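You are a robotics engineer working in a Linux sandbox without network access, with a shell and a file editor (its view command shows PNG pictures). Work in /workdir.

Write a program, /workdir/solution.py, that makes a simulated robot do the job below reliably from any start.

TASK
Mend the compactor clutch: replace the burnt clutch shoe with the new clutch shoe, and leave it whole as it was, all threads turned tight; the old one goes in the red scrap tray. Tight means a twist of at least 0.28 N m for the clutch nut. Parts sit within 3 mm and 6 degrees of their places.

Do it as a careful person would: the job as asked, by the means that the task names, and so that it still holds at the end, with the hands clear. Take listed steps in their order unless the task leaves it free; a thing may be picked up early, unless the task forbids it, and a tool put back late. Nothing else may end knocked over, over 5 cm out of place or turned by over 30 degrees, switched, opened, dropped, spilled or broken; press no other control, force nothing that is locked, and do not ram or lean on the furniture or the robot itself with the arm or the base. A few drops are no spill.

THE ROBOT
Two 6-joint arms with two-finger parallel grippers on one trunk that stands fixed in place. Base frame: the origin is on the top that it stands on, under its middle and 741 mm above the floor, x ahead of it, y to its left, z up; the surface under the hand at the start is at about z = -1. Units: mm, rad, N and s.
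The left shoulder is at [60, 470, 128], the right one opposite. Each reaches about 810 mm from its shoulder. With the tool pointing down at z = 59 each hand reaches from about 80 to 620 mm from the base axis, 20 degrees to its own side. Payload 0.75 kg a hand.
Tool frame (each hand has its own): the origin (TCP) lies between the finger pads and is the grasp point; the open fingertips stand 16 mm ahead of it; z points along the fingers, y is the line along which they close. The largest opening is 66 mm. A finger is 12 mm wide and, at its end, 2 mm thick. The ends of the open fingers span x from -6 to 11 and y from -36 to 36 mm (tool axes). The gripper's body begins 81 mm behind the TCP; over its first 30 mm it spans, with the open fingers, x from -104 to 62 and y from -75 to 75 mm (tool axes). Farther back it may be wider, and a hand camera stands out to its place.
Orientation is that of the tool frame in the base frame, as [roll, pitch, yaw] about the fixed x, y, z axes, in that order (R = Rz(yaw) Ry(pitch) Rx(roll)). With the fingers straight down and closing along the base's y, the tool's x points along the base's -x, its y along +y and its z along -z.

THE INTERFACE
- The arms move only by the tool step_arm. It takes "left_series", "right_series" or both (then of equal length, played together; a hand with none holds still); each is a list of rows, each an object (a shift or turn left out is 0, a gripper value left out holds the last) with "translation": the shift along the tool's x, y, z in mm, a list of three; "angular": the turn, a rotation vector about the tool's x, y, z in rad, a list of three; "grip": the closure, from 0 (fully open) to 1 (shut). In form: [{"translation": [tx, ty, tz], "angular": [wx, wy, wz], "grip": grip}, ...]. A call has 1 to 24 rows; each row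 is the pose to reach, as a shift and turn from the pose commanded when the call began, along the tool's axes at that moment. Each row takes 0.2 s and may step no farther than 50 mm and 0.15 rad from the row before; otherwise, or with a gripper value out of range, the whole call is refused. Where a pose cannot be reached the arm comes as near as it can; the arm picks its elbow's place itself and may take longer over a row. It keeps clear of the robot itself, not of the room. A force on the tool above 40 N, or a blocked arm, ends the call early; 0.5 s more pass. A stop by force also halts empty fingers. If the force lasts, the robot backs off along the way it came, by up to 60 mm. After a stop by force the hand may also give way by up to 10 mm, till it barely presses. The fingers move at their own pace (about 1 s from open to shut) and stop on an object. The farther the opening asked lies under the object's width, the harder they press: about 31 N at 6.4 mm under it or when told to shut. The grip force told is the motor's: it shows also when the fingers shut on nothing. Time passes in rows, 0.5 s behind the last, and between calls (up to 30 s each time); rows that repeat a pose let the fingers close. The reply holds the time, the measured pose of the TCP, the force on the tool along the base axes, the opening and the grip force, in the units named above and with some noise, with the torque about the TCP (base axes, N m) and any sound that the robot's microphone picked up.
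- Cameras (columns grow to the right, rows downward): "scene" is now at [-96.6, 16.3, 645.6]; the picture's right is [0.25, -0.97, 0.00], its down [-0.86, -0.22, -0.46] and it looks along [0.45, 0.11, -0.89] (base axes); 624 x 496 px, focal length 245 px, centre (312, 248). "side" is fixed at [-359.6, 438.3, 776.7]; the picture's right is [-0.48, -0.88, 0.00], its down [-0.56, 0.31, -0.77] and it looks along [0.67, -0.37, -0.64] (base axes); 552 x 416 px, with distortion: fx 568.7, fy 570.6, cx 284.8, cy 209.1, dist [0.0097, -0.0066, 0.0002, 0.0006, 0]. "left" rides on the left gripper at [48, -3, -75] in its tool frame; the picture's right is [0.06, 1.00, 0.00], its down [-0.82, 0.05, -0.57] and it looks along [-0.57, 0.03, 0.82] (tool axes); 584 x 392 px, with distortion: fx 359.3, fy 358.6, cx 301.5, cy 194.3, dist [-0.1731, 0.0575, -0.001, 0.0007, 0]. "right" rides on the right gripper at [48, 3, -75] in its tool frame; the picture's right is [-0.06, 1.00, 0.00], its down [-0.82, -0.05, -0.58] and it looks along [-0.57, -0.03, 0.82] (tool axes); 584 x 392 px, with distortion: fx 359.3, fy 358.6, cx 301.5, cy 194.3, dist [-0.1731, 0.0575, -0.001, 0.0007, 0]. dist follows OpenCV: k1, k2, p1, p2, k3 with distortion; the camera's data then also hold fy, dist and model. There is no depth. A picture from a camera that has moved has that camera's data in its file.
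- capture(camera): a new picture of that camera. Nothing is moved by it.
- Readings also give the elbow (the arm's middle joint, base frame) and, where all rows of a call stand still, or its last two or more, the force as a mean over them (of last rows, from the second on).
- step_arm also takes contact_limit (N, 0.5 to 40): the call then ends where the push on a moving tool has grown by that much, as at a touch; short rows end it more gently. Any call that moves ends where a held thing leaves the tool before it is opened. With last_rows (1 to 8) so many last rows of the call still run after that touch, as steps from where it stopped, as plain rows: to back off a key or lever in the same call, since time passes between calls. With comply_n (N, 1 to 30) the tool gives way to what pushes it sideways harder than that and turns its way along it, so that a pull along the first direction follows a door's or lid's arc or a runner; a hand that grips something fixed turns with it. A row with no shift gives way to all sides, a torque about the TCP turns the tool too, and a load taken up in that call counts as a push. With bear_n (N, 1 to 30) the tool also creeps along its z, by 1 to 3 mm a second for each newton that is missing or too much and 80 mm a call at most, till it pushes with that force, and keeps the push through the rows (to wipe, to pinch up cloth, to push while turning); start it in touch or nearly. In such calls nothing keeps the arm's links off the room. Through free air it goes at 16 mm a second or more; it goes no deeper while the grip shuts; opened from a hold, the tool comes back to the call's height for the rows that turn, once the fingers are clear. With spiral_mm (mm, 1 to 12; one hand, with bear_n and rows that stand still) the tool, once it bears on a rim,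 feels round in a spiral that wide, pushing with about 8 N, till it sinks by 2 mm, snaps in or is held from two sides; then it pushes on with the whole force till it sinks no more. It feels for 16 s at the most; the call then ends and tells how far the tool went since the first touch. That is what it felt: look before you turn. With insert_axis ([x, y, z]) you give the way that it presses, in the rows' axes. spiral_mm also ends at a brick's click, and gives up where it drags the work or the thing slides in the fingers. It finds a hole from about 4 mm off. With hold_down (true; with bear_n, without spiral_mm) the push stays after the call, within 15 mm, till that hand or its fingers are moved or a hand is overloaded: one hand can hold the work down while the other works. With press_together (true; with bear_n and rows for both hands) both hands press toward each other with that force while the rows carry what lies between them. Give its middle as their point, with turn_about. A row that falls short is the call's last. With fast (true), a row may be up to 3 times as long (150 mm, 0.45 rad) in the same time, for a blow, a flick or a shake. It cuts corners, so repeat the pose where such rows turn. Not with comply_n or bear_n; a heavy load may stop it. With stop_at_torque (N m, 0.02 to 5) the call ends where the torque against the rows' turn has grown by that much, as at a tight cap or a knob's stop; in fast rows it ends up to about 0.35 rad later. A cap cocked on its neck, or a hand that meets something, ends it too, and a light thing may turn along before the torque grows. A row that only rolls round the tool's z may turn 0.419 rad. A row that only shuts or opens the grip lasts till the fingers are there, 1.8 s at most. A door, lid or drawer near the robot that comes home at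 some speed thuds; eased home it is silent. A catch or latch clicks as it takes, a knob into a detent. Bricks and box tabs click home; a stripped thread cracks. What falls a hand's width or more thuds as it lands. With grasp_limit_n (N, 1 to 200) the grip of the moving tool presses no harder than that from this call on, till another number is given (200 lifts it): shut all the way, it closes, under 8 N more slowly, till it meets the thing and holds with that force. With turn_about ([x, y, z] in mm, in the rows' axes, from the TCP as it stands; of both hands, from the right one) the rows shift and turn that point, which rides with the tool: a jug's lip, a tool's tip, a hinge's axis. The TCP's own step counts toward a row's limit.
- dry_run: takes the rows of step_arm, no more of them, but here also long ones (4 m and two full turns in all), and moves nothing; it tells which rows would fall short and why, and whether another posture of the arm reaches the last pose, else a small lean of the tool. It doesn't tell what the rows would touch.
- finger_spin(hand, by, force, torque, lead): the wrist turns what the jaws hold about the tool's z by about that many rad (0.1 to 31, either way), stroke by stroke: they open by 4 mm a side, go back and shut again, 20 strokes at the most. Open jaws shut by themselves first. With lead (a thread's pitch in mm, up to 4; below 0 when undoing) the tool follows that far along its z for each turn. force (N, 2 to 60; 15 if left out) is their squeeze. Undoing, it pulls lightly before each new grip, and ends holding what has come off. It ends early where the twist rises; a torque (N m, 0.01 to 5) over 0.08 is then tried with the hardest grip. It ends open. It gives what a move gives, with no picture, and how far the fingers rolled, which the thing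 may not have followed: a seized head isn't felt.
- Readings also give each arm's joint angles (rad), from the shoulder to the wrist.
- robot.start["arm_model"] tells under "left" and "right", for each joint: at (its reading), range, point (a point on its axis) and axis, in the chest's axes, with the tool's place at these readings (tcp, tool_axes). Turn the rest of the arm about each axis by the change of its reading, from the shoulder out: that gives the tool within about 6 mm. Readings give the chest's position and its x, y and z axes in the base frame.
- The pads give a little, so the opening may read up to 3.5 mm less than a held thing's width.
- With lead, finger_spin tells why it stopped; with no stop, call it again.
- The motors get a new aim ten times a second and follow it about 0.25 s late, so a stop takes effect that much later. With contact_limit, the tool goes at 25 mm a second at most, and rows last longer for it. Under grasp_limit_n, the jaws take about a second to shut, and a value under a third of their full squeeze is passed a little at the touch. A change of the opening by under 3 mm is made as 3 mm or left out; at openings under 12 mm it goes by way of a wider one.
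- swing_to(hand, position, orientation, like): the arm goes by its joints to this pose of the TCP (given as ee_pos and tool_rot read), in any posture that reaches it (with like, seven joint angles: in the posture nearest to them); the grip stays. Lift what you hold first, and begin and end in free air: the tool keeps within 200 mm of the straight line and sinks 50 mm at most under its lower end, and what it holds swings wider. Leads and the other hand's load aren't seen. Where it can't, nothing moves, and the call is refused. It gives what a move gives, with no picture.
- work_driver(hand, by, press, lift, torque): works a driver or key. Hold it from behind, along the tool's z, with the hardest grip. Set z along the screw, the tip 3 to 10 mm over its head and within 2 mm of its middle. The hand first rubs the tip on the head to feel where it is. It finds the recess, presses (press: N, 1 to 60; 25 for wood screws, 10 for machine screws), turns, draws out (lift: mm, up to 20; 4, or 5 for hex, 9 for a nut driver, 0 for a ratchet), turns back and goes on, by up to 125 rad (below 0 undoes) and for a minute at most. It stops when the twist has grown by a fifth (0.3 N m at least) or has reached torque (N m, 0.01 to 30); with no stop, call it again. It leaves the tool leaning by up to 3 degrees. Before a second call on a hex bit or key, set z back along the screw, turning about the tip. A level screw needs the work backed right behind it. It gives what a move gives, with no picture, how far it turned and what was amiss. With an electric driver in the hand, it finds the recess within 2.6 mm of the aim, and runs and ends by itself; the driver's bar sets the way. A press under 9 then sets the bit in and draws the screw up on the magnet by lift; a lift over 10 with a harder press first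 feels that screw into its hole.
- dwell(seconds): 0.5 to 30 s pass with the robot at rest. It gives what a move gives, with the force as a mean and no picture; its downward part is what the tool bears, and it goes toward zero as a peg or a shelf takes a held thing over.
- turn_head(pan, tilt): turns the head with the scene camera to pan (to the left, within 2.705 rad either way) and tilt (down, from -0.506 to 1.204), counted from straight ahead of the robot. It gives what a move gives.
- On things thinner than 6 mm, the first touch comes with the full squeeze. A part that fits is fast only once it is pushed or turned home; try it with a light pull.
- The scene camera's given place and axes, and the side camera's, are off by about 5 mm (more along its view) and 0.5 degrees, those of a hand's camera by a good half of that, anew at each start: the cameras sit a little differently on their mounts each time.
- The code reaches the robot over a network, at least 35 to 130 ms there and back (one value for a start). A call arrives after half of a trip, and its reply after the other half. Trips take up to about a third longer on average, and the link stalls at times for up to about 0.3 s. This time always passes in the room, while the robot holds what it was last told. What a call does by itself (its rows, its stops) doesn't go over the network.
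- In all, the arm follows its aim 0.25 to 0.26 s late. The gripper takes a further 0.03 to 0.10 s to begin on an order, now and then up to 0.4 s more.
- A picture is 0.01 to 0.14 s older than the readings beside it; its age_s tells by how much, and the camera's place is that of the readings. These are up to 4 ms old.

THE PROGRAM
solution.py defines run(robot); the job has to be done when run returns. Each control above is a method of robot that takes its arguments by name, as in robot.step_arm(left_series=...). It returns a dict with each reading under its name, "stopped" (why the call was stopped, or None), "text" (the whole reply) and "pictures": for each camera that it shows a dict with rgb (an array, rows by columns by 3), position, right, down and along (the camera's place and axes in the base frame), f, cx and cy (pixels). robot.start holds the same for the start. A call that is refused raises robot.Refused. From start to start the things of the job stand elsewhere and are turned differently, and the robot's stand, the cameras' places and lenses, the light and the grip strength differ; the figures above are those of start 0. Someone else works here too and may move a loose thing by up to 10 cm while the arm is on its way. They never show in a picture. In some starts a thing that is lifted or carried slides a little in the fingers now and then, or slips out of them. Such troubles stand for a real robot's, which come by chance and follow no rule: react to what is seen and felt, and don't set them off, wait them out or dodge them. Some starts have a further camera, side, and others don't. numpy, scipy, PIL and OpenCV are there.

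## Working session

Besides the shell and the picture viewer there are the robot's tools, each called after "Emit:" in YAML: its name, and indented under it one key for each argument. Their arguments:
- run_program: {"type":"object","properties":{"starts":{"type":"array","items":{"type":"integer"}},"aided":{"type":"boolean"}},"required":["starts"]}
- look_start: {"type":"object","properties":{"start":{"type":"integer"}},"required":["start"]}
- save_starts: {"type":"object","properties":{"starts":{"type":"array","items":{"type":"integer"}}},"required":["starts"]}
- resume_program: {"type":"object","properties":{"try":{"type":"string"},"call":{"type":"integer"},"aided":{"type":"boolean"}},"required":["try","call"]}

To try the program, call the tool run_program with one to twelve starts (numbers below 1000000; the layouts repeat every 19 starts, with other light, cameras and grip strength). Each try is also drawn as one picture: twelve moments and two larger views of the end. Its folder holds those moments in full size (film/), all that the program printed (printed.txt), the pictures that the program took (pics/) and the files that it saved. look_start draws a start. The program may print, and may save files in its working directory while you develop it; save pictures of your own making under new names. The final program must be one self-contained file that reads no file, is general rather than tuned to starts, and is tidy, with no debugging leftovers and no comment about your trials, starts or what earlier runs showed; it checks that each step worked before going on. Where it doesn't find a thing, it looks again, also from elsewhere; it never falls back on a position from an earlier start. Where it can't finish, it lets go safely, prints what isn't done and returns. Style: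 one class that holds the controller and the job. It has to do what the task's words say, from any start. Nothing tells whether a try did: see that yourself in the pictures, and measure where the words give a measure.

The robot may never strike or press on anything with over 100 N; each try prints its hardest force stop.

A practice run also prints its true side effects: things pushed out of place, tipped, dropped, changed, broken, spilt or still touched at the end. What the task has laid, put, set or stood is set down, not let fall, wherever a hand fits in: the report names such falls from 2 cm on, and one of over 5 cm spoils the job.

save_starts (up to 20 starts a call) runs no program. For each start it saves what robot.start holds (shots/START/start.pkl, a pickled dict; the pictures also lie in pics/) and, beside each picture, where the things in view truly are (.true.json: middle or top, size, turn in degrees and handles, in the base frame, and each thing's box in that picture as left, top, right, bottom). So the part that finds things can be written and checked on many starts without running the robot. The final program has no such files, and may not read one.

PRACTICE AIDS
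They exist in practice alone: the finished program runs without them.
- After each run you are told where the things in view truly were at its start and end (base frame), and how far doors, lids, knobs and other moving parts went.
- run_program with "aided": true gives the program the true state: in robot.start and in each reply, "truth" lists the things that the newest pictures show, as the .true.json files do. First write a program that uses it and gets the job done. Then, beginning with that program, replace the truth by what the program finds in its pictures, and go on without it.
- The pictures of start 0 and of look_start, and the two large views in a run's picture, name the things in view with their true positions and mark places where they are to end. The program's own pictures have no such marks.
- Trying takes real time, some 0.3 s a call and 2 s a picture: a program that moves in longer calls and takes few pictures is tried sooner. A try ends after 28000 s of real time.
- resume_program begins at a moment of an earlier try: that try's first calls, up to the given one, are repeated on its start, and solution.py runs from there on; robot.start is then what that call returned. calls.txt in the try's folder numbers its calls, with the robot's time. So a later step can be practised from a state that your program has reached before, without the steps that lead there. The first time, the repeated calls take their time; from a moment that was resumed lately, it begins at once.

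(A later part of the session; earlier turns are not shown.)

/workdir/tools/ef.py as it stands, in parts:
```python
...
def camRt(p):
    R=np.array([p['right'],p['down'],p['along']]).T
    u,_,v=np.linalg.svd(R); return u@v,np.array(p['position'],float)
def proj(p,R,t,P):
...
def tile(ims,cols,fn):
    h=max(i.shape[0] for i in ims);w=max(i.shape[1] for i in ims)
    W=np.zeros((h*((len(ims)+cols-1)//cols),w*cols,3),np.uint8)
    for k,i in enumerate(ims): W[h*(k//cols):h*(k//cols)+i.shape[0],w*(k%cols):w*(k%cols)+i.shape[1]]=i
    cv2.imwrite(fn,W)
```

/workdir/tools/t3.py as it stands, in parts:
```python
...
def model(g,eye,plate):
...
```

```bash
cd /workdir
mkdir -p src dev; cat > src/a_head.py <<'EOF'
"""Replace the burnt shoe of a compactor clutch.

The arm nearest to the clutch takes the stack apart (nut, washer, sheave, drum, cover), parks the
parts on the table, swaps the shoe and builds the stack up again. The other arm ferries a shoe
where the first one cannot reach. Every pose comes from fitting the parts' edges in the hand
cameras' pictures; the same fits calibrate the arms, whose readings are off by some degrees.
Units are mm and rad.
"""
from types import SimpleNamespace

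import cv2
import numpy as np
from scipy.optimize import least_squares
from scipy.spatial.transform import Rotation

UP = np.array([0.0, 0.0, 1.0])

EOF
cat > src/b_geom.py <<'EOF'

# ---------------------------------------------------------------- poses (4 x 4 matrices)

def pose(shift=(0, 0, 0), turn=(0, 0, 0)):
    """The pose with this shift and this rotation vector."""
    T = np.eye(4)
    T[:3, :3] = cv2.Rodrigues(np.array(turn, float))[0]
    T[:3, 3] = shift
    return T


def inverse(T):
    I = np.eye(4)
    I[:3, :3] = T[:3, :3].T
    I[:3, 3] = -T[:3, :3].T @ T[:3, 3]
    return I


def apply(T, points):
    return np.asarray(points, float) @ T[:3, :3].T + T[:3, 3]


def turn_of(T):
    return Rotation.from_matrix(T[:3, :3]).as_rotvec()


def twist_of(T):
    """Shift and rotation vector of a pose as six numbers."""
    return np.r_[T[:3, 3], turn_of(T)]


def yaw_of(T):
    return np.arctan2(T[1, 0], T[0, 0])


def tilt_of(T):
    return np.arccos(min(1.0, abs(T[2, 2])))


def wrap(angle, period=2 * np.pi):
    return (angle + period / 2) % period - period / 2


def heading(angle):
    return np.array([np.cos(angle), np.sin(angle), 0.0])


def upright(place, yaw=0.0):
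    return pose(place, (0, 0, yaw))


def downward(place, yaw):
    """Tool pose with the fingers straight down and the camera looking along this yaw."""
    return upright(place, yaw) @ np.diag([-1.0, 1.0, -1.0, 1.0])


def raised(T, height):
    return pose(UP * height) @ T


def between(A, B, share):
    T = A @ pose(turn=turn_of(inverse(A) @ B) * share)
    T[:3, 3] = A[:3, 3] + (B[:3, 3] - A[:3, 3]) * share
    return T


# ---------------------------------------------------------------- arm kinematics

def forward(arm, q):
    """Tool pose at joint angles q, and its Jacobian (shift over turn)."""
    T = np.eye(4)
    points, axes = [], []
    for point, axis, angle in zip(arm.points, arm.axes, q):
        points.append(T[:3, :3] @ point + T[:3, 3])
        axes.append(T[:3, :3] @ axis)
        step = pose(turn=axis * angle)
        step[:3, 3] = point - step[:3, :3] @ point
        T = T @ step
    T = T @ arm.home
    axes = np.array(axes)
    return T, np.vstack([np.cross(axes, T[:3, 3] - np.array(points)).T, axes.T])


def backward(arm, goal, q):
    """Joint angles near q that give the pose, or None if there are none."""
    weight = np.array([1, 1, 1, 200, 200, 200.0])
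    q = np.array(q, float)
    for _ in range(40):
        T, J = forward(arm, q)
        error = np.r_[goal[:3, 3] - T[:3, 3], turn_of(goal @ inverse(T))] * weight
        if np.linalg.norm(error) < 0.005:
            return q
        J = J * weight[:, None]
        step = np.linalg.solve(J.T @ J + np.eye(6), J.T @ error)
        q += step / max(1.0, np.abs(step).max() / 0.4)
    return None


# ---------------------------------------------------------------- pictures

def camera_pose(picture):
    T = np.eye(4)
    axes = np.array([picture["right"], picture["down"], picture["along"]], float).T
    T[:3, :3] = Rotation.from_matrix(axes).as_matrix()
    T[:3, 3] = picture["position"]
    return T


def project(view, points):
    """Pixels of points that are given in the camera's frame."""
    depth = np.maximum(points[..., 2], 1.0)
    x, y = points[..., 0] / depth, points[..., 1] / depth
    k1, k2, p1, p2, k3 = view.dist
    r2 = np.minimum(x * x + y * y, 4.0)
    gain = 1 + r2 * (k1 + r2 * (k2 + r2 * k3))
    u = x * gain + 2 * p1 * x * y + p2 * (r2 + 2 * x * x)
    v = y * gain + 2 * p2 * x * y + p1 * (r2 + 2 * y * y)
    return np.stack([view.K[0, 0] * u + view.K[0, 2], view.K[1, 1] * v + view.K[1, 2]], -1)


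def on_level(view, pixels, z):
    """Where the pixels' rays meet the level z (NaN for rays that do not go down)."""
    flat = cv2.undistortPoints(np.array(pixels, float).reshape(-1, 1, 2), view.K, view.dist)
    rays = np.c_[flat.reshape(-1, 2), np.ones(len(flat))] @ view.camera[:3, :3].T
    eye = view.camera[:3, 3]
    return eye + rays * ((z - eye[2]) / np.where(rays[:, 2] < -0.05, rays[:, 2], np.nan))[:, None]


def sample(image, pixels):
    """Interpolated values of the image at an array of pixels."""
    flat = np.asarray(pixels, np.float32).reshape(-1, 2)
    rows = np.resize(flat, ((len(flat) + 999) // 1000 + 1, 1000, 2))
    values = cv2.remap(image, rows, None, cv2.INTER_LINEAR, borderMode=cv2.BORDER_REPLICATE)
    return values.reshape(-1, *image.shape[2:])[:len(flat)].reshape(*pixels.shape[:-1], *image.shape[2:])


def in_sight(view, pixels):
    """Which pixels lie in the picture and are not masked."""
    height, width = view.clear.shape
    u = np.clip(np.round(pixels[..., 0]), 0, width - 1).astype(int)
    v = np.clip(np.round(pixels[..., 1]), 0, height - 1).astype(int)
    return view.clear[v, u] > 0


# ---------------------------------------------------------------- edge models

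def ring(radius, z, side="all", centre=(0, 0), count=None):
    """A level circle; side tells whether its near part, its far part or all of it shows."""
    count = count or int(np.clip(radius * 3, 28, 130))
    angle = np.arange(count) * 2 * np.pi / count
    out = np.c_[np.cos(angle), np.sin(angle), np.zeros(count)]
    facing = {"near": 1, "far": -1, "all": 0}[side]
    return out * radius + [*centre, z], np.cross(UP, out), out * facing


def line(start, end, count, facing=(0, 0, 0)):
    """A straight edge that shows from the side that it is facing."""
    start, end = np.array(start, float), np.array(end, float)
    points = start + (end - start) * ((np.arange(count) + 0.5) / count)[:, None]
    along = (end - start) / np.linalg.norm(end - start)
    return points, np.tile(along, (count, 1)), np.tile(np.array(facing, float), (count, 1))


def shape(edges, solids=()):
    """Edges, and upright cylinders (x, y, radius, bottom, top) that may hide them."""
    points, tangents, facing = (np.concatenate(column) for column in zip(*edges))
    return SimpleNamespace(points=points, tangents=tangents, facing=facing, solids=list(solids))


def moved_edges(T, model):
    return apply(T, model.points), model.tangents @ T[:3, :3].T, model.facing @ T[:3, :3].T


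def hidden(points, eye, solids):
    """Which points are behind one of the cylinders as seen from the eye."""
    sight = eye - points
    rise = np.where(np.abs(sight[:, 2]) < 1e-6, 1e-6, sight[:, 2])
    behind = np.zeros(len(points), bool)
    for x, y, radius, bottom, top in solids:
        ends = np.clip((np.array([[bottom + 0.3], [top - 0.3]]) - points[:, 2]) / rise, 0, 1)
        first, last = ends.min(0), ends.max(0)
        offset = points[:, :2] - [x, y]
        nearest = -(offset * sight[:, :2]).sum(1) / ((sight[:, :2] ** 2).sum(1) + 1e-9)
        nearest = np.clip(nearest, first, last)[:, None]
        behind |= (last > first) & (np.linalg.norm(offset + sight[:, :2] * nearest, axis=1) < radius - 0.4)
    return behind


def outline(view, model, seen):
    """The model's visible edge points with their pixels and normals; seen is its pose in the camera."""
    eye = inverse(seen)[:3, 3]
    shows = ((eye - model.points) * model.facing).sum(1) >= 0
    shows &= ~hidden(model.points, eye, model.solids)
    pixels = project(view, apply(seen, model.points))
    along = project(view, apply(seen, model.points + 0.1 * model.tangents)) - pixels
    normals = along[:, ::-1] * [-1, 1] / (np.linalg.norm(along, axis=1, keepdims=True) + 1e-9)
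    return model.points[shows], pixels[shows], normals[shows]


def nearest_edges(view, pixels, normals, reach):
    """For each pixel the offset along its normal to the likeliest edge, and whether there is one."""
    steps = np.arange(-reach - 1, reach + 1.01, 0.5)
    across = pixels[:, None] + normals[:, None] * steps[:, None]
    along = (normals[:, ::-1] * [-1.3, 1.3])[:, None]
    profile = sum(sample(view.smooth, across + k * along) for k in (-1, 0, 1)) / 3
    slope = np.linalg.norm(profile[:, 2:] - profile[:, :-2], axis=2)
    middle, steps = slope[:, 1:-1], steps[2:-2]
    peak = (middle >= slope[:, 2:]) & (middle > slope[:, :-2]) & (middle > view.faint)
    merit = np.where(peak, np.sqrt(middle) * np.exp(-(steps / reach) ** 2), 0)
    best, rows = merit.argmax(1), np.arange(len(pixels))
    before, here, after = (slope[rows, best + k] for k in range(3))
    offset = steps[best] + 0.25 * (before - after) / np.minimum(before - 2 * here + after, -1e-6)
    return offset, merit.max(1) > 0


def fit_edges(view, model, guess, spread, reaches=(7, 5, 3, 2), pivot=(0, 0, 0)):
    """Refine a model's pose in the camera. spread is the doubt in its six coordinates about the pivot."""
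    about = pose(pivot)
    spread = np.array(spread, float)

    def seen_at(x):
        return guess @ about @ pose(x[:3], x[3:]) @ inverse(about)

    x = np.zeros(6)
    fit = SimpleNamespace(seen=guess, support=0.0, count=0, doubt=np.diag(spread ** 2))
    for reach in reaches:
        points, pixels, normals = outline(view, model, seen_at(x))
        shown = in_sight(view, pixels)
        if shown.sum() < 12:
            return fit
        offset, found = nearest_edges(view, pixels[shown], normals[shown], reach)
        points, normals = points[shown][found], normals[shown][found]
        targets = pixels[shown][found] + normals * offset[found, None]

        def misses(x):
            return ((project(view, apply(seen_at(x), points)) - targets) * normals).sum(1)

        for _ in range(4):
            miss = misses(x)
            J = np.array([(misses(x + d) - miss) / d.sum() for d in np.diag([.01] * 3 + [1e-4] * 3)]).T
            weight = 1 / (1 + (miss / (reach / 4)) ** 2) / EDGE_NOISE ** 2
            information = J.T @ (J * weight[:, None]) + np.diag(spread ** -2)
            x = x - np.linalg.solve(information, J.T @ (weight * miss) + x / spread ** 2)
        count = int((np.abs(misses(x)) < 0.9).sum())
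        fit = SimpleNamespace(seen=seen_at(x), support=count / shown.sum(), count=count,
                              doubt=np.linalg.inv(information))
    return fit


def edge_field(view, blur):
    """Per pixel the doubled direction of the nearby edges, of length 1 on a clear edge."""
    dx = cv2.Sobel(view.smooth, cv2.CV_32F, 1, 0) / 8
    dy = cv2.Sobel(view.smooth, cv2.CV_32F, 0, 1) / 8
    xx, yy, xy = (cv2.GaussianBlur((a * b).sum(2), (0, 0), blur) for a, b in ((dx, dx), (dy, dy), (dx, dy)))
    return np.dstack([xx - yy, 2 * xy]) / (xx + yy + (1.3 * view.faint) ** 2)[..., None]


def scan_edges(view, model, guess, shifts, blur, keep=3):
    """Try the model at all these shifts (in its own frame); give the best few poses that lie apart."""
    points, _, normals = outline(view, model, guess)
    thin = max(1, len(points) // 120)
    points, normals = points[::thin], normals[::thin]
    doubled = np.c_[normals[:, 0] ** 2 - normals[:, 1] ** 2, 2 * normals[:, 0] * normals[:, 1]]
    pixels = project(view, apply(guess, points + shifts[:, None]))
    shown = in_sight(view, pixels)
    score = ((sample(edge_field(view, blur), pixels) * doubled).sum(2) * shown).sum(1)
    score /= np.maximum(shown.sum(1), 0.6 * len(points))
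    apart = 3 * blur * guess[2, 3] / view.K[0, 0]
    poses = []
    for _ in range(keep):
        best = shifts[score.argmax()]
        poses.append(guess @ pose(best))
        score[np.linalg.norm((shifts - best)[:, :2], axis=1) < apart] = -1
    return poses


def grid(radius, step, levels=(0,)):
    """Level shifts within a radius, at each of the heights."""
    span = np.arange(-(radius // step), radius // step + 1) * step
    shifts = np.array(np.meshgrid(span, span, levels), float).reshape(3, -1).T
    return shifts[np.hypot(shifts[:, 0], shifts[:, 1]) <= radius]


def finger_edges(gap):
    """The fingers' outlines in the tool's frame."""
    edges = []
    for side in (1, -1):
        near, far, inner, heel, outer = (FINGER + [0, gap / 2, 0]) * [1, side, 1]
        edges += [line(0.85 * near + 0.15 * far, 0.15 * near + 0.85 * far, 14),
                  line(0.97 * far + 0.03 * inner, inner, 30), line(0.97 * heel + 0.03 * outer, outer, 25)]
    return shape(edges)


def mask_fingers(view, mount, gap):
    """Take the fingers out of the part of the picture that is searched."""
    cover = np.zeros_like(view.clear)
    height, width = cover.shape
    for side in (1, -1):
        near, far, inner, heel, outer = (FINGER + [0, gap / 2, 0]) * [1, side, 1]
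        corners = [outer, heel, near, far, (far + inner) / 2, inner, inner + 0.15 * (inner - far)]
        pixels = project(view, apply(inverse(mount), corners))
        border = width * (1 + 3 * side)
        rest = [[pixels[-1, 0], 2 * height], [border, 2 * height], [border, pixels[0, 1] - 30]]
        cv2.fillPoly(cover, [np.round(np.vstack([pixels, rest])).astype(np.int32)], 1)
    view.clear[cv2.dilate(cover, np.ones((7, 7), np.uint8)) > 0] = 0

EOF
python3 - <<'EOF'
import pickle,numpy as np,cv2,sys
sys.path.insert(0,'tools')
from ef import *
ims=[]
for s in range(19):
    d=pickle.load(open(f'shots/{s}/start.pkl','rb'))
    ims.append(cv2.resize(d['pictures']['right' if s%2 else 'left']['rgb'][...,::-1],None,fx=.6,fy=.6,interpolation=cv2.INTER_AREA))
tile(ims,5,'view/a.png')
EOF
```

```text
(no output)
```

View /workdir/view/a.png

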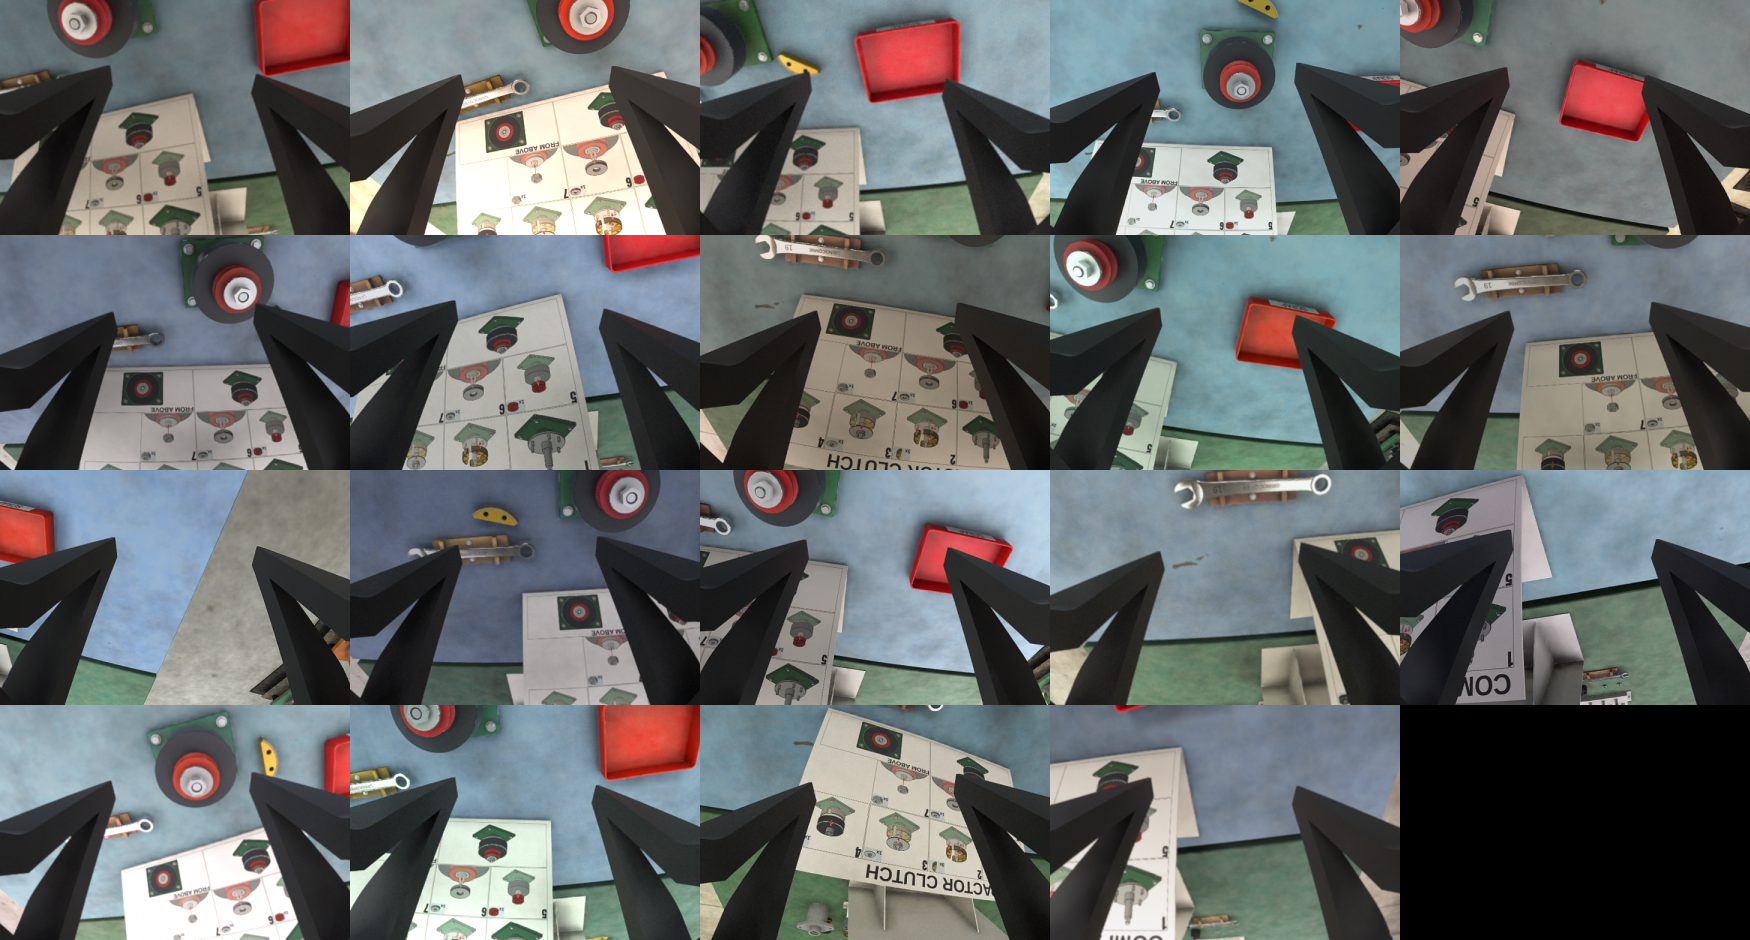

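```bash
cd /workdir; cat >> src/a_head.py <<'EOF'
# The arms.
TICK = 2 * np.pi / 4096                                       # resolution of the joint readings
FRICTION = np.array([6, 11, 9, 4.5, 5, 9.5]) * 1e-3           # lag of a moving joint behind its aim
JOINT_DOUBT = np.radians([2.0, 0.7, 0.9, 2.5, 2.5, 2.5])      # how far a joint's reading may be off
OPEN = 66.0
FINGERTIP = 16.0                                              # ahead of the TCP
# A finger's corners, y counted from its pad: the tip's two, then points on its long edges.
FINGER = np.array([[8.26, -0.1, 16], [-1.27, -0.13, 16], [-23.83, 6.27, -45],
                   [8.69, 2.43, 15], [15.65, 17.91, -20]])
EDGE_NOISE = 1.0                                              # px, generous as neighbours err alike

EOF
cat > src/c_models.py <<'EOF'

# ---------------------------------------------------------------- the clutch (z from the table)

def stand_edges():
    edges = []
    for sx, sy in ((1, 1), (-1, 1), (-1, -1), (1, -1)):
        edges.append(ring(7.95, 13.4, centre=(52 * sx, 42 * sy)))
    for s in (1, -1):
        edges.append(line((64.95 * s, -50, 10.8), (64.95 * s, 50, 10.8), 30, (-s, 0, 0)))
        edges.append(line((-60, 54.95 * s, 10.8), (60, 54.95 * s, 10.8), 30, (0, -s, 0)))
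    return edges


def stack_model():
    return shape(stand_edges() + [ring(54.5, 85.9, "far"), ring(54.5, 50, "near"), ring(29, 108), ring(19.83, 117.2, "far")],
                 [(0, 0, 54.5, 50, 86), (0, 0, 29, 87, 90), (0, 0, 29, 105, 108), (0, 0, 20, 108, 117), (0, 0, 11, 117, 130)])

EOF
cat > src/d_ctrl.py <<'EOF'

class Trouble(Exception):
    """A step did not work."""


class ClutchJob:
    """The controller of the two arms, and the job."""

    def __init__(self, robot):
        self.robot = robot
        self.reading = robot.start
        self.arms = [self.new_arm(name) for name in ("left", "right")]
        self.sightings = []
        self.clutch = self.clutch_guess = None

    def new_arm(self, name):
        """An arm's model, with all its joints turned back to zero, and its state."""
        start = self.robot.start
        model = start["arm_model"][name]
        joints = [0, 1, 3, 4, 5, 6]
        chest = np.array(start["chest position"])
        axes = np.array(model["axis"])[joints]
        tool = pose(np.array(model["tcp"]) + chest)
        tool[:3, :3] = Rotation.from_matrix(np.array(model["tool_axes"]).T).as_matrix()
        arm = SimpleNamespace(
            name=name, points=np.array(model["point"])[joints] + chest, home=tool,
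            axes=axes / np.linalg.norm(axes, axis=1, keepdims=True), joints=joints,
            zero=np.array(model["at"])[joints], limits=np.array(model["range"])[joints],
            offset=np.zeros(6), lag=np.c_[np.zeros(6), FRICTION],
            lag_doubt=np.tile(np.diag([6e-3, 2e-3]) ** 2, (6, 1, 1)), mount_fit=None, holding=None)
        arm.limits = arm.limits - arm.zero[:, None]
        arm.shoulder = arm.points[1]
        self.read_arm(arm)
        arm.aim = forward(arm, arm.q)[0]
        arm.mount = arm.read_mount = inverse(arm.aim) @ camera_pose(start["pictures"][name])
        return arm

    # ------------------------------------------------------------ readings

    def call(self, control, **arguments):
        """Use a control that moves or waits, and take in its readings."""
        self.reading = getattr(self.robot, control)(**arguments)
        for arm in self.arms:
            self.read_arm(arm)
        return self.reading

    def read_arm(self, arm):
        T = pose(self.reading[f"{arm.name}_ee_pos"])
        T[:3, :3] = Rotation.from_euler("xyz", self.reading[f"{arm.name}_tool_rot"]).as_matrix()
        q = np.array(self.reading[f"{arm.name}_joint angles"])[arm.joints] - arm.zero
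        exact = backward(arm, T, q)
        arm.q = exact if exact is not None and np.abs(exact - q).max() < 4 * TICK else q
        arm.gap = self.reading[f"{arm.name}_finger_gap"]
        arm.squeeze = self.reading[f"{arm.name}_gripper_force"]

    def tool(self, arm):
        """Where the tool truly is."""
        return forward(arm, arm.q + arm.offset)[0]

    def bearing(self, arm, place):
        """The direction from the arm's shoulder to a place."""
        return np.arctan2(place[1] - arm.shoulder[1], place[0] - arm.shoulder[0])

    def tool_yaw(self, arm, T):
        """The tool's yaw, counted so that the wrist need not pass its stop."""
        bearing = self.bearing(arm, T[:3, 3])
        return bearing + wrap(yaw_of(T) + np.pi - bearing)

    # ------------------------------------------------------------ motion

    def joints_for(self, arm, goal, near):
        """The joint readings at which the tool is truly at the goal, or None if out of reach."""
        q = backward(arm, goal, near + arm.offset)
        if q is None:
            return None
        q -= arm.offset
        inside = (q > arm.limits[:, 0] + 0.03) & (q < arm.limits[:, 1] - 0.03)
        return q if inside.all() and q[2] + arm.zero[2] > 0.36 else None

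    def way(self, arm, start, goal, step):
        """Poses along the straight line to the goal."""
        ends = [(T[:3, 3], self.tool_yaw(arm, T)) for T in (start, goal)]
        leans = [turn_of(T @ inverse(downward(*end))) for T, end in zip((start, goal), ends)]
        shift, turn, lean = ends[1][0] - ends[0][0], ends[1][1] - ends[0][1], leans[1] - leans[0]
        angle = abs(turn) + np.linalg.norm(lean)
        count = int(np.ceil(max(np.linalg.norm(shift) / step, angle / min(0.1, step / 100), 1e-6)))
        return [pose(ends[0][0] + shift * s, leans[0] + lean * s) @ downward((0, 0, 0), ends[0][1] + turn * s)
                for s in np.arange(1, count + 1) / count]

    def follow(self, arm, poses, free=True):
        """Lead the tool through true poses. Each joint is aimed ahead by the lag that its friction causes."""
        q, side, aims = arm.q, np.zeros(6), []
        for goal in poses:
            before, q = q, self.joints_for(arm, goal, q)
            if q is None:
                raise Trouble(f"the {arm.name} arm cannot reach {np.round(goal[:3, 3])}")
            if len(poses) == 1:
                side = np.sign(q - before) * (np.abs(q - before) > 0.55 * TICK)
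            else:
                side = np.clip(side + (q - before) / (0.7 * TICK), -1, 1)
            aims.append(q - arm.lag[:, 0] + arm.lag[:, 1] * side)
        start = arm.q
        for first in range(0, len(aims), 22):
            self.send(arm, [forward(arm, aim)[0] for aim in aims[first:first + 22]])
        if free:
            self.learn_lag(arm, start, side, aims[-1], np.abs(q - before))

    def send(self, arm, aims, **options):
        """Command poses as they are, one a row."""
        rows, last = [], arm.aim
        for aim in aims:
            step = twist_of(inverse(last) @ aim)
            count = int(max(np.linalg.norm(step[:3]) / 48, np.linalg.norm(step[3:]) / 0.14)) + 1
            rows += [between(last, aim, (k + 1) / count) for k in range(count)]
            last = aim
        for first in range(0, len(rows), 23):
            part = rows[first:first + 23]
            twists = [twist_of(inverse(arm.aim) @ T) for T in part + part[-1:]]
            series = [{"translation": t[:3].tolist(), "angular": t[3:].tolist()} for t in twists]
            reply = self.call("step_arm", **{f"{arm.name}_series": series}, **options)
            arm.aim = part[-1]
            if reply["stopped"] or "short" in reply["text"]:
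                self.lose_aim(arm)
                raise Trouble(f"the {arm.name} arm stopped: {reply['stopped'] or 'it fell short'}")

    def lose_aim(self, arm):
        """After a move that the robot ended by itself, take the aim to be where the arm rests."""
        arm.aim = forward(arm, arm.q - arm.lag[:, 0])[0]
        arm.lag_doubt[:, 0, 0] += 8e-3 ** 2

    def learn_lag(self, arm, start, side, aim, pace):
        """Update each joint's sag and friction from where it came to rest (a Kalman filter)."""
        moved = arm.q - start
        side = np.where(np.abs(side) > 0.99, side, np.sign(moved) * (np.abs(moved) > 1.5 * TICK))
        arm.lag_doubt[:, 0, 0] += (0.01 * np.abs(moved).max()) ** 2 + 4e-4 ** 2
        arm.lag_doubt[:, 1, 1] += 2e-4 ** 2
        for j in np.flatnonzero(side):
            row = np.array([1.0, -side[j]])
            doubt = arm.lag_doubt[j]
            gain = doubt @ row / (row @ doubt @ row + 7e-4 ** 2 + (0.08 * pace[j]) ** 2)
            arm.lag[j] += gain * (arm.q[j] - aim[j] - row @ arm.lag[j])
            arm.lag_doubt[j] = doubt - np.outer(gain, row @ doubt)
        arm.lag[:, 1] = np.clip(arm.lag[:, 1], 0.4 * FRICTION, 2.5 * FRICTION)

    def move(self, arm, goal, step=30.0):
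        """Go straight to a true pose, easing in at the end."""
        poses = self.way(arm, self.tool(arm), goal, step)
        if step > 8:
            poses[-1:] = [between(([self.tool(arm)] + poses)[-2], goal, s) for s in (0.65, 0.9, 1.0)]
        self.follow(arm, poses)

    def miss(self, arm, goal):
        """How far the tool is off the goal; its height and its turn count less."""
        T = self.tool(arm)
        return np.linalg.norm(np.r_[(goal[:3, 3] - T[:3, 3]) * [1, 1, 0.5], 40 * turn_of(goal @ inverse(T))])

    def settle(self, arm, goal, within=0.55):
        for _ in range(7):
            if self.miss(arm, goal) < within:
                return
            self.follow(arm, [goal])
            within *= 1.07

    def set_fingers(self, arm, opening):
        row = {"grip": float(np.clip(1 - opening / OPEN, 0, 1))}
        self.call("step_arm", **{f"{arm.name}_series": [row] * 3})

    # ------------------------------------------------------------ looking

    def view_of(self, picture):
        rgb = np.asarray(picture["rgb"], np.float32)
        smooth = cv2.GaussianBlur(rgb, (0, 0), 0.7)
        grain = np.median(np.linalg.norm(smooth[:, 1:] - smooth[:, :-1], axis=2))
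        clear = np.zeros(rgb.shape[:2], np.uint8)
        clear[4:-4, 4:-4] = 1
        K = np.array([[picture["f"], 0, picture["cx"]], [0, picture.get("fy", picture["f"]), picture["cy"]], [0, 0, 1]])
        return SimpleNamespace(smooth=smooth, faint=max(2.5, 2.5 * grain), clear=clear, K=K,
                               dist=np.array(picture.get("dist", np.zeros(5)), float), camera=camera_pose(picture))

    def look(self, arm):
        """A new picture of the arm's camera, with the camera's true pose."""
        view = self.view_of(self.robot.capture(camera=arm.name)["pictures"][arm.name])
        q = backward(arm, view.camera @ inverse(arm.read_mount), arm.q)
        view.q = q if q is not None and np.abs(q - arm.q).max() < 0.02 else arm.q
        if arm.mount_fit is None:
            self.find_mount(arm, view)
        view.camera = forward(arm, view.q + arm.offset)[0] @ arm.mount
        mask_fingers(view, arm.mount, arm.gap)
        return view

    def find_mount(self, arm, view):
        """Measure how the camera sits on the hand from the outlines of the fingers."""
        fingers, guess = finger_edges(arm.gap), inverse(arm.read_mount)
        spread = [3] * 3 + [0.007] * 3
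        fits = [fit_edges(view, fingers, seen, spread, (9, 6, 4, 3, 2))
                for seen in scan_edges(view, fingers, guess, grid(9, 0.75, np.arange(-8, 8.1, 2)), 2.5)]
        best = max(fits, key=lambda fit: fit.count)
        if best.support > 0.7:
            arm.mount_fit, arm.mount = best, inverse(best.seen)

    def calibrate(self):
        """Fit the joints' offsets, the cameras' mounts and the clutch's place to all sightings of it."""
        arms = [arm for arm in self.arms if any(s.arm is arm for s in self.sightings)]
        pivot = pose(UP * 80)
        mount_floor = np.diag([0.1] * 3 + [0.001] * 3) ** 2
        mount_roots = [np.linalg.cholesky(arm.mount_fit.doubt + mount_floor) for arm in arms]

        def unpack(x):
            clutch = self.clutch_guess @ upright(x[:3] * [10, 10, 8], 0.1 * x[3])
            parts = x[4:].reshape(-1, 2, 6)
            mounts = [root @ part[1] for root, part in zip(mount_roots, parts)]
            return clutch, {arm.name: (part[0] * JOINT_DOUBT, inverse(arm.mount_fit.seen @ pose(m[:3], m[3:])))
                            for arm, part, m in zip(arms, parts, mounts)}

        def misses(x):
            clutch, state = unpack(x)
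            terms = [x]
            for s in self.sightings:
                offset, mount = state[s.arm.name]
                found = forward(s.arm, s.q + offset)[0] @ mount @ s.seen
                terms.append(s.weight @ twist_of(inverse(clutch @ pivot) @ found @ pivot))
            return np.concatenate(terms)

        result = least_squares(misses, np.zeros(4 + 12 * len(arms)), loss="soft_l1", f_scale=2.5, max_nfev=15)
        self.clutch, state = unpack(result.x)
        for arm in arms:
            arm.offset, arm.mount = state[arm.name]
        return result

    def sight_clutch(self, arm, model, radius):
        """Find the clutch in a new picture, within a radius of where it is thought to be."""
        view = self.look(arm)
        guess = inverse(view.camera) @ self.clutch
        starts = [guess]
        if radius > 3:
            levels = np.arange(-3, 4) * radius / 12
            starts = scan_edges(view, model, guess, grid(radius, max(1.0, radius / 24), levels), 2.5)
        spread = [4] * 3 + [0.06 if radius > 20 else 0.02] * 3
        fits = [fit_edges(view, model, seen, spread, (9, 7, 5, 3, 2, 2), UP * 80) for seen in starts]
        best = max(fits, key=lambda fit: fit.count)
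        self.show(view, model, best, "clutch")
        if best.support < 0.6 or best.count < 100 or arm.mount_fit is None:
            return False
        doubt = best.doubt + np.diag([0.3] * 3 + [0.0015] * 3) ** 2
        self.sightings.append(SimpleNamespace(arm=arm, q=view.q, seen=best.seen,
                                              weight=np.linalg.inv(np.linalg.cholesky(doubt))))
        return True

    def show(self, view, model, fit, name):
        pass

EOF
cat > dev/dev.py <<'EOF'

import pickle, os, time, traceback
np.set_printoptions(precision=2, suppress=True, linewidth=200)
STD = ('time', 'left_', 'right_', 'left joints', 'right joints', 'chest', 'head')
class Dev(ClutchJob):
    def __init__(self, robot):
        self.ncall = 0; self.nshow = 0; self.pics = []; self.truth = {}
        self.logf = open('log.txt', 'w')
        outer = self
        class Spy:
            Refused = robot.Refused; start = robot.start
            def __getattr__(s, name):
                def f(**k):
                    r = getattr(robot, name)(**k); outer.ncall += 1; outer.spy(name, k, r); return r
                return f
        for o in robot.start.get('truth') or []: self.truth[o['name']] = o
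        self.setup(Spy())
    def setup(self, robot): ClutchJob.__init__(self, robot)
    def log(self, *a): print(f'[{self.ncall}]', *a, file=self.logf, flush=True)
    def spy(self, name, k, r):
        for o in r.get('truth') or []: self.truth[o['name']] = o
        ex = [l for l in r['text'].split('\n') if not l.startswith(STD) and l != 'taken']
        if ex or r.get('stopped'): self.log('  !!', name, r.get('stopped'), *ex)
        if name == 'capture': self.lastpic = r['pictures'][k['camera']]
    def state(self, arm, tag=''):
        T = self.tool(arm); r = self.reading
        rel = T[:3, 3] - (self.clutch[:3, 3] if self.clutch is not None else 0)
        self.log(tag, f"t={r['time']:.0f}", 'rel', rel, 'tilt %.2f' % np.degrees(tilt_of(T)), 'F', r[arm.name + '_contact_force'], 'T', r[arm.name + '_torque'], 'gap', arm.gap, arm.squeeze)
    def show(self, view, model, fit, name):
        self.nshow += 1
        P, uv, n = outline(view, model, fit.seen); k = in_sight(view, uv)
        im = np.ascontiguousarray(self.lastpic['rgb'][..., ::-1]).astype(np.uint8)
        im = cv2.resize(im, None, fx=1.5, fy=1.5, interpolation=cv2.INTER_CUBIC)
        for u in uv[k]: cv2.circle(im, tuple(np.round(((u + .5) * 1.5 - .5) * 16).astype(int)), 12, (0, 255, 0), -1, cv2.LINE_AA, 4)
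        cv2.putText(im, f'{self.ncall} {name} {fit.support:.2f}', (5, 20), 0, .7, (255, 255, 255), 2)
        cv2.imwrite(f'v{self.ncall:04d}_{self.nshow:03d}_{name}.jpg', im)
        T = inverse(self.clutch) @ view.camera @ fit.seen if self.clutch is not None else fit.seen
        self.log('  see', name, 'sup %.2f n %d' % (fit.support, fit.count), 'in clutch', T[:3, 3], np.degrees(turn_of(T)))
    def keep(self, arm, tag):
        v = self.look(arm)
        self.pics.append(dict(tag=tag, call=self.ncall, pic=self.lastpic, camera=v.camera, mount=arm.mount, gap=arm.gap, q=v.q, clutch=self.clutch, truth=dict(self.truth), arm=arm.name))
        pickle.dump(self.pics, open('pics.pkl', 'wb'))
        return v
    def mark(self, name):
        d = {k: v for k, v in self.__dict__.items() if k not in ('robot', 'logf', 'pics', 'lastpic')}
        d['reading'] = {k: v for k, v in self.reading.items() if k != 'pictures'}
        pickle.dump(d, open(f'state_{name}.pkl', 'wb')); self.log('MARK', name)
class Resumed(Dev):
    def __init__(self, robot, path):
        self.path = path; Dev.__init__(self, robot)
    def setup(self, robot):
        self.__dict__.update(pickle.load(open(self.path, 'rb'))); self.robot = robot
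EOF
cat > build.sh <<'EOF'
#!/bin/bash
# ./build.sh -> clean solution ; ./build.sh dev/x.py -> dev build
cd /workdir
if [ -n "$1" ]; then cat src/[a-y]_*.py dev/dev.py "$@" > solution.py; else cat src/[a-z]_*.py > solution.py; fi
python3 -m py_compile solution.py && rm -rf __pycache__
EOF
chmod +x build.sh
cat > dev/x1.py <<'EOF'
def prelude(j):
    O=np.array(j.truth['clutch drum']['centre'])-[0,0,79]
    j.clutch=j.clutch_guess=upright(O+[4,-5,2],np.radians(j.truth['clutch drum']['yaw']+2))
    a=j.arms[int(O[1]<0)]; b=j.arms[int(O[1]>=0)]
    j.move(b,downward([300,b.shoulder[1]*.9,300],0))
    br=j.bearing(a,O); model=stack_model()
    for k,(dy,back,z) in enumerate([(0,110,220),(0,80,160),(-1.2,85,160),(1.2,85,160),(.6,40,165),(-.6,40,165)]):
        C=j.clutch[:3,3]
        j.move(a,downward(C-heading(br+dy)*back+UP*z,br+dy))
        ok=j.sight_clutch(a,model,45 if k==0 else 12 if k<3 else 5)
        r=j.calibrate(); j.log('cal',ok,j.clutch[:3,3]-O,np.degrees(a.offset),a.mount[:3,3],'cost %.1f'%r.cost)
    return a,b
def run(robot):
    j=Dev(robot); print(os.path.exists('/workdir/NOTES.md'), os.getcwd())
    a,b=prelude(j)
    j.mark('cal')
    C=j.clutch[:3,3]; rng=np.random.default_rng(0); br=j.bearing(a,C)
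    for i in range(10):
        g=downward(C+[0,0,170]+rng.uniform(-20,20,3),br+rng.uniform(-.3,.3))
        j.move(a,g); e=[j.miss(a,g)]
        for k in range(5):
            j.follow(a,[g]); e.append(j.miss(a,g))
        d=[]
        for z in(5,10,15):
            gg=raised(g,-z); j.move(a,gg,2.5); d.append(j.tool(a)[:3,3]-gg[:3,3])
        j.log(np.array(e),*d)
    j.log(a.lag.T*1000)
EOF
./build.sh dev/x1.py
```

```text
(no output)
```

Emit:
run_program:
  starts: [1]
  aided: true

```text
start 1: the program ran to its end; ended at 134 s after 104 calls; force stops 0; side effects: none; picture: runs/006_start1/film.png
truly, at the start (base frame, mm): clutch shoe middle [252.0, 15.0, 0.0], turned -62.0 degrees; clutch drum middle [325.0, -87.0, 69.0], turned -75.0 degrees; belt sheave middle [325.0, -87.0, 87.0], turned -75.0 degrees; cup washer middle [325.0, -87.0, 103.0], turned -75.0 degrees; clutch nut middle [325.0, -87.0, 112.0], turned -75.0 degrees; red scrap tray top [325.0, 224.0, -6.0], turned -71.0 degrees; scrap tray middle [325.0, 224.0, 8.0], turned -71.0 degrees; leaflet middle [591.0, -103.0, 123.0], turned -77.0 degrees; spanner middle [485.0, -277.0, 9.0], turned -75.0 degrees
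truly, at the end (base frame, mm): clutch shoe middle [252.0, 15.0, 0.0], turned -62.0 degrees; clutch drum middle [325.0, -87.0, 69.0], turned -75.0 degrees; belt sheave middle [325.0, -87.0, 87.0], turned -75.0 degrees; cup washer middle [325.0, -87.0, 103.0], turned -75.0 degrees; clutch nut middle [325.0, -87.0, 112.0], turned -75.0 degrees; red scrap tray top [325.0, 224.0, -6.0], turned -71.0 degrees; leaflet middle [591.0, -103.0, 123.0], turned -77.0 degrees; spanner middle [485.0, -277.0, 9.0], turned -75.0 degrees; scrap tray middle [325.0, 224.0, 8.0], turned -71.0 degrees
True /workdir/runs/006_start1
```

```bash
cd /workdir; R=$(ls -d runs/* | tail -1); echo $R; cat $R/log.txt
```

```text
runs/006_start1
[3]   see clutch sup 0.98 n 313 in clutch [ -6.58 -18.07  -4.02] [-3.15  1.24 -1.22]
[3] cal True [ 5.87 -4.24  2.46] [ 0.4  -0.13 -0.15 -2.9  -1.44 -0.21] [ 44.69   0.92 -70.28] cost 0.9
[5]   see clutch sup 0.97 n 285 in clutch [-0.76  1.66  0.62] [0.03 0.23 0.1 ]
[5] cal True [ 7.9  -2.67 -3.14] [ 0.84  0.43  0.27 -3.01 -2.3   1.97] [ 44.69   0.92 -70.28] cost 2.4
[7]   see clutch sup 0.97 n 310 in clutch [ 0.15 -0.38 -0.21] [-0.17 -0.15 -0.02]
[7] cal True [ 7.84 -2.87 -2.31] [ 0.86  0.29  0.3  -3.08 -2.27  2.02] [ 44.65   0.78 -70.31] cost 3.1
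[10]   see clutch sup 0.95 n 275 in clutch [-0.86 -0.08 -0.09] [-0.02  0.34  0.03]
[10] cal True [ 8.06 -2.7  -2.73] [ 0.88  0.36  0.27 -3.16 -2.29  2.06] [ 44.58   0.67 -70.36] cost 5.2
[12]   see clutch sup 0.95 n 277 in clutch [-0.18 -0.07 -0.04] [-0.03  0.08  0.05]
[12] cal True [ 8.05 -2.74 -2.83] [ 0.88  0.36  0.29 -3.18 -2.31  2.06] [ 44.57   0.67 -70.38] cost 5.5
[14]   see clutch sup 0.99 n 310 in clutch [-0.03  0.11 -0.01] [-0.03  0.01  0.02]
[14] cal True [ 8.1  -2.7  -2.76] [ 0.89  0.36  0.27 -3.18 -2.3   2.08] [ 44.57   0.67 -70.38] cost 5.6
[14] MARK cal
[23] [1.79 2.7  1.32 1.43 0.91 0.84] [-0.33  0.06  0.56] [0.01 1.05 1.17] [-0.54 -0.03 -1.82]
[32] [1.35 0.89 0.58 1.53 0.7  0.7 ] [1.24 0.97 3.27] [0.3  0.51 2.26] [0.47 0.36 2.15]
[41] [2.37 1.65 1.42 0.23 0.35 0.24] [0.36 0.42 0.92] [-0.58  1.05  0.46] [-1.   -1.02 -0.63]
[50] [0.72 1.05 0.75 0.49 0.42 0.15] [0.43 0.29 1.8 ] [0.07 0.03 0.2 ] [0.23 0.52 1.52]
[59] [1.2  1.35 0.6  0.66 0.28 1.46] [0.41 0.92 0.8 ] [-0.24  0.96  0.32] [0.83 0.05 0.62]
[68] [1.41 1.12 0.71 0.79 0.65 0.9 ] [ 0.22 -0.   -0.78] [-0.13 -0.55 -1.06] [ 0.22  0.34 -0.65]
[77] [0.8  0.49 0.38 1.53 2.22 1.1 ] [0.31 1.01 0.37] [ 0.57  1.16 -0.13] [ 0.24  0.5  -0.18]
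[86] [1.69 0.87 0.96 0.58 0.63 0.61] [0.49 0.8  0.  ] [0.96 0.06 0.24] [-0.09 -0.52 -1.59]
[95] [1.73 0.27 0.84 1.23 0.77 0.48] [0.13 0.29 2.21] [-0.33  0.14 -0.06] [-0.38  0.29 -0.22]
[104] [0.48 0.37 0.61 1.31 1.2  0.63] [-0.39  1.05  0.26] [-0.44  1.29 -1.62] [0.46 0.75 1.05]
[104] [[ 3.06  8.71 -3.35 -3.26  0.05  1.3 ]
 [ 4.3  11.54  6.62  2.47  2.42  3.8 ]]
```

```bash
cd /workdir
cat > dev/x2.py <<'EOF'
def run(robot):
    j=Resumed(robot,'/workdir/runs/006_start1/state_cal.pkl'); a=j.arms[1]
    C=j.clutch[:3,3]; br=j.bearing(a,C)
    j.move(a,downward(C+[0,0,175],br))
    q0=a.q.copy(); out=[]
    for jj in (0,1,2,4):
        seq=np.r_[np.arange(0,20,2),np.arange(20,-20,-2),np.arange(-20,1,4)]*1e-3
        row=[]
        for s in seq:
            d=np.zeros(6); d[jj]=s
            j.send(a,[forward(a,q0+d)[0]]); row.append((s,*(a.q-q0)))
        out.append(np.array(row))
    pickle.dump(out,open('o.pkl','wb'))
    for i in range(4):
        j.call('dwell',seconds=2); j.log((a.q-q0)*1000)
EOF
./build.sh dev/x2.py
```

```text
(no output)
```

Emit:
resume_program:
  try: "runs/006_start1"
  call: 14
  aided: true

```text
start 1: the program ran to its end; ended at 179 s after 149 calls; force stops 0; side effects: none; picture: runs/007_start1/film.png
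truly, at the start (base frame, mm): clutch shoe middle [252.0, 15.0, 0.0], turned -62.0 degrees; clutch drum middle [325.0, -87.0, 69.0], turned -75.0 degrees; belt sheave middle [325.0, -87.0, 87.0], turned -75.0 degrees; cup washer middle [325.0, -87.0, 103.0], turned -75.0 degrees; clutch nut middle [325.0, -87.0, 112.0], turned -75.0 degrees; red scrap tray top [325.0, 224.0, -6.0], turned -71.0 degrees; scrap tray middle [325.0, 224.0, 8.0], turned -71.0 degrees; leaflet middle [591.0, -103.0, 123.0], turned -77.0 degrees; spanner middle [485.0, -277.0, 9.0], turned -75.0 degrees
truly, at the end (base frame, mm): clutch shoe middle [252.0, 15.0, 0.0], turned -62.0 degrees; clutch drum middle [325.0, -87.0, 69.0], turned -75.0 degrees; belt sheave middle [325.0, -87.0, 87.0], turned -75.0 degrees; cup washer middle [325.0, -87.0, 103.0], turned -75.0 degrees; clutch nut middle [325.0, -87.0, 112.0], turned -75.0 degrees; red scrap tray top [325.0, 224.0, -6.0], turned -71.0 degrees; leaflet middle [591.0, -103.0, 123.0], turned -77.0 degrees; spanner middle [485.0, -277.0, 9.0], turned -75.0 degrees; scrap tray middle [325.0, 224.0, 8.0], turned -71.0 degrees
```

```bash
cd /workdir; R=$(ls -d runs/* | tail -1); echo $R; cat $R/log.txt; python3 - <<EOF
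import pickle,numpy as np
np.set_printoptions(precision=1,suppress=True,linewidth=250)
for jj,o in zip((0,1,2,4),pickle.load(open('$R/o.pkl','rb'))):
    print(jj); print(' cmd',' '.join('%3.0f'%v for v in o[:,0]*1000)); 
    for k in range(6):
        if k==jj or np.ptp(o[:,1+k])>.002: print(' q%d '%k,' '.join('%3.0f'%v for v in o[:,1+k]*1000))
EOF
```

```text
runs/007_start1
[160] [-1.55  2.67 -3.51 -0.16  1.01 -3.49]
[161] [-1.55  2.67 -3.51 -0.16  1.01 -3.49]
[162] [-1.55  2.67 -3.51 -0.16  1.01 -3.49]
[163] [-1.55  2.67 -3.51 -0.16  1.01 -3.49]
0
 cmd   0   2   4   6   8  10  12  14  16  18  20  18  16  14  12  10   8   6   4   2   0  -2  -4  -6  -8 -10 -12 -14 -16 -18 -20 -16 -12  -8  -4   0
 q0   -1  -1  -1   1   3   5   7   9  10  11  13  13  13  14  14  14  13  13  13  11   8   4   4   2  -2  -4  -7  -9 -10 -13 -14 -14 -14 -11  -9  -7
 q1    0   0   0  -1  -0  -1  -1  -1  -1  -1  -1  -1  -1  -1   0  -1  -1  -1  -0   0  -1  -0  -0   0   0  -0   1   1   1   1  -1   0  -1   0  -0  -0
 q2   -0  -0  -0   1   1   2   2   1   1   1   1   1   1   2  -0   1   1   0   0  -0   1   0   0  -0   0   1  -2  -1  -1  -1   1  -0   1   0   0   1
 q3   -0  -0  -0  -2  -2  -2  -2  -2  -2  -2  -2  -2  -2  -2  -2  -2  -1  -2  -2  -2  -2  -2  -2  -2  -1  -2  -1  -1  -2   0   0   0  -2  -1  -2  -2
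 q4    0   0   2   2   3   2   2   2  -2   3   5   5   5   4   4   2  -2  -2  -2  -2  -2   3   3   3   3   2  -4  -5  -5  -4  -5  -2  -5  -6  -6  -3
 q5   -1  -1  -1   1  -1  -0   0   2   0   2   4   2   2   2   2   2   1  -1  -1   0  -1   1   1  -0  -2  -1  -2  -3   0  -1  -1  -0  -0   0   0   2
1
 cmd   0   2   4   6   8  10  12  14  16  18  20  18  16  14  12  10   8   6   4   2   0  -2  -4  -6  -8 -10 -12 -14 -16 -18 -20 -16 -12  -8  -4   0
 q0   -7  -7  -7  -5  -5  -4  -4  -4  -4  -5  -4  -1  -2  -2  -2  -2  -1  -1  -1  -2  -2  -1  -1  -2  -2  -1  -2  -2  -1  -1  -2  -2  -2  -2  -2  -1
 q1   -0  -0   0   7   7   6   6   5   5  14  17  16  15  16  16  16  17  17  16  17  17  16  17   9   9   8   7   5   1   1  -1  -2  -3  -2  -2  -2
 q2    1   1  -0  -2  -2  -1  -0   0   0   2   1   2   4   2   2   1   0   0   2   1   1   2   1   2   2   3   1   3   2   2   1   1   3   2   3   3
 q3   -2  -2  -2  -0  -0  -2  -2  -2  -2  -1  -1  -1  -1  -1  -1  -3  -4  -4  -3  -3  -3  -3  -4  -3  -3  -4  -3  -3  -0  -0  -4  -4  -4  -4  -2  -2
 q4   -3  -3  -3   4   4  -0  -1  -8  -8   4   5   4  -2   1   3  -2   3   3  -1  -1  -1   1   5  -2  -2   0   3   4   2   2   2  -5  -5  -7  -2  -7
 q5    2   2   2   0   0   1   1   0   0   1   1   1  -0   0   0   0   2   2   3   3   3   2   2   0   0   1   1  -0   1   1   0   0   0  -1   0  -1
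2
 cmd   0   2   4   6   8  10  12  14  16  18  20  18  16  14  12  10   8   6   4   2   0  -2  -4  -6  -8 -10 -12 -14 -16 -18 -20 -16 -12  -8  -4   0
 q1   -2  -2  -2  -2  -1  -2  -2  -2  -3  -2  -3  -3  -1  -2  -2  -2  -2  -0   3   3   3   1   2   2   2   3   4   4   4   3   2   2   3   2   2   3
 q2    3   3   2   2   1   6   6  12  14  13  18  18  16  15  15  15   9   5  -2  -1  -1   1  -1   0   0 -10 -16 -16 -16 -16 -18 -17 -16 -12  -6  -7
 q3   -2  -2  -2  -2  -2  -2  -2  -2  -2  -2  -2  -2  -1  -3  -3  -2  -2  -2  -2  -2  -2  -2  -2  -2  -2  -2  -2  -2  -2  -2  -2  -2  -1  -2   0  -0
 q4   -7  -7  -2  -2  -2  -4  -4  -5  -1  -1  -5  -5  -1   4   4  -1   2   4   8   1   1   1  -2  -1  -1   7   5   5   5   4   6   4  -4  -2  -4   4
 q5   -1  -1   0   0   0   0   0   0  -0  -1  -0  -0   1  -0  -0   1   1  -0   0   0   0   0   0  -1  -1   2   1   1   1   1   1   1   1  -4  -4  -4
4
 cmd   0   2   4   6   8  10  12  14  16  18  20  18  16  14  12  10   8   6   4   2   0  -2  -4  -6  -8 -10 -12 -14 -16 -18 -20 -16 -12  -8  -4   0
 q2   -7  -7  -4  -4  -4  -4  -4  -4  -4  -4  -3  -4  -4  -4  -4  -4  -2  -2  -2  -2  -1  -2  -2  -2  -1  -1  -1  -2  -2  -2  -2  -2  -2  -2  -4  -4
 q3   -0  -0  -0  -0  -0  -1  -1  -1  -1  -1  -1  -1  -1  -1  -1  -1  -0  -0  -0  -0  -0  -0  -0  -0  -0  -0  -0   0   0   0   0   0   2   2  -0  -0
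 q4    4   4   4   4   4  13  13  13  13  13  22  23  15  15  15  15   5   5   5   5   4  -3  -1  -1  -5  -5  -5  -7  -9 -13 -13 -13 -11  -9   3   1
 q5   -4  -4  -3  -3  -3  -3  -3  -3  -3  -3  -3  -4  -2  -2  -2  -2  -4  -4  -4  -4  -4  -4  -4  -4  -4  -4  -4  -4  -4  -4  -4  -4  -4  -4  -3  -3
```

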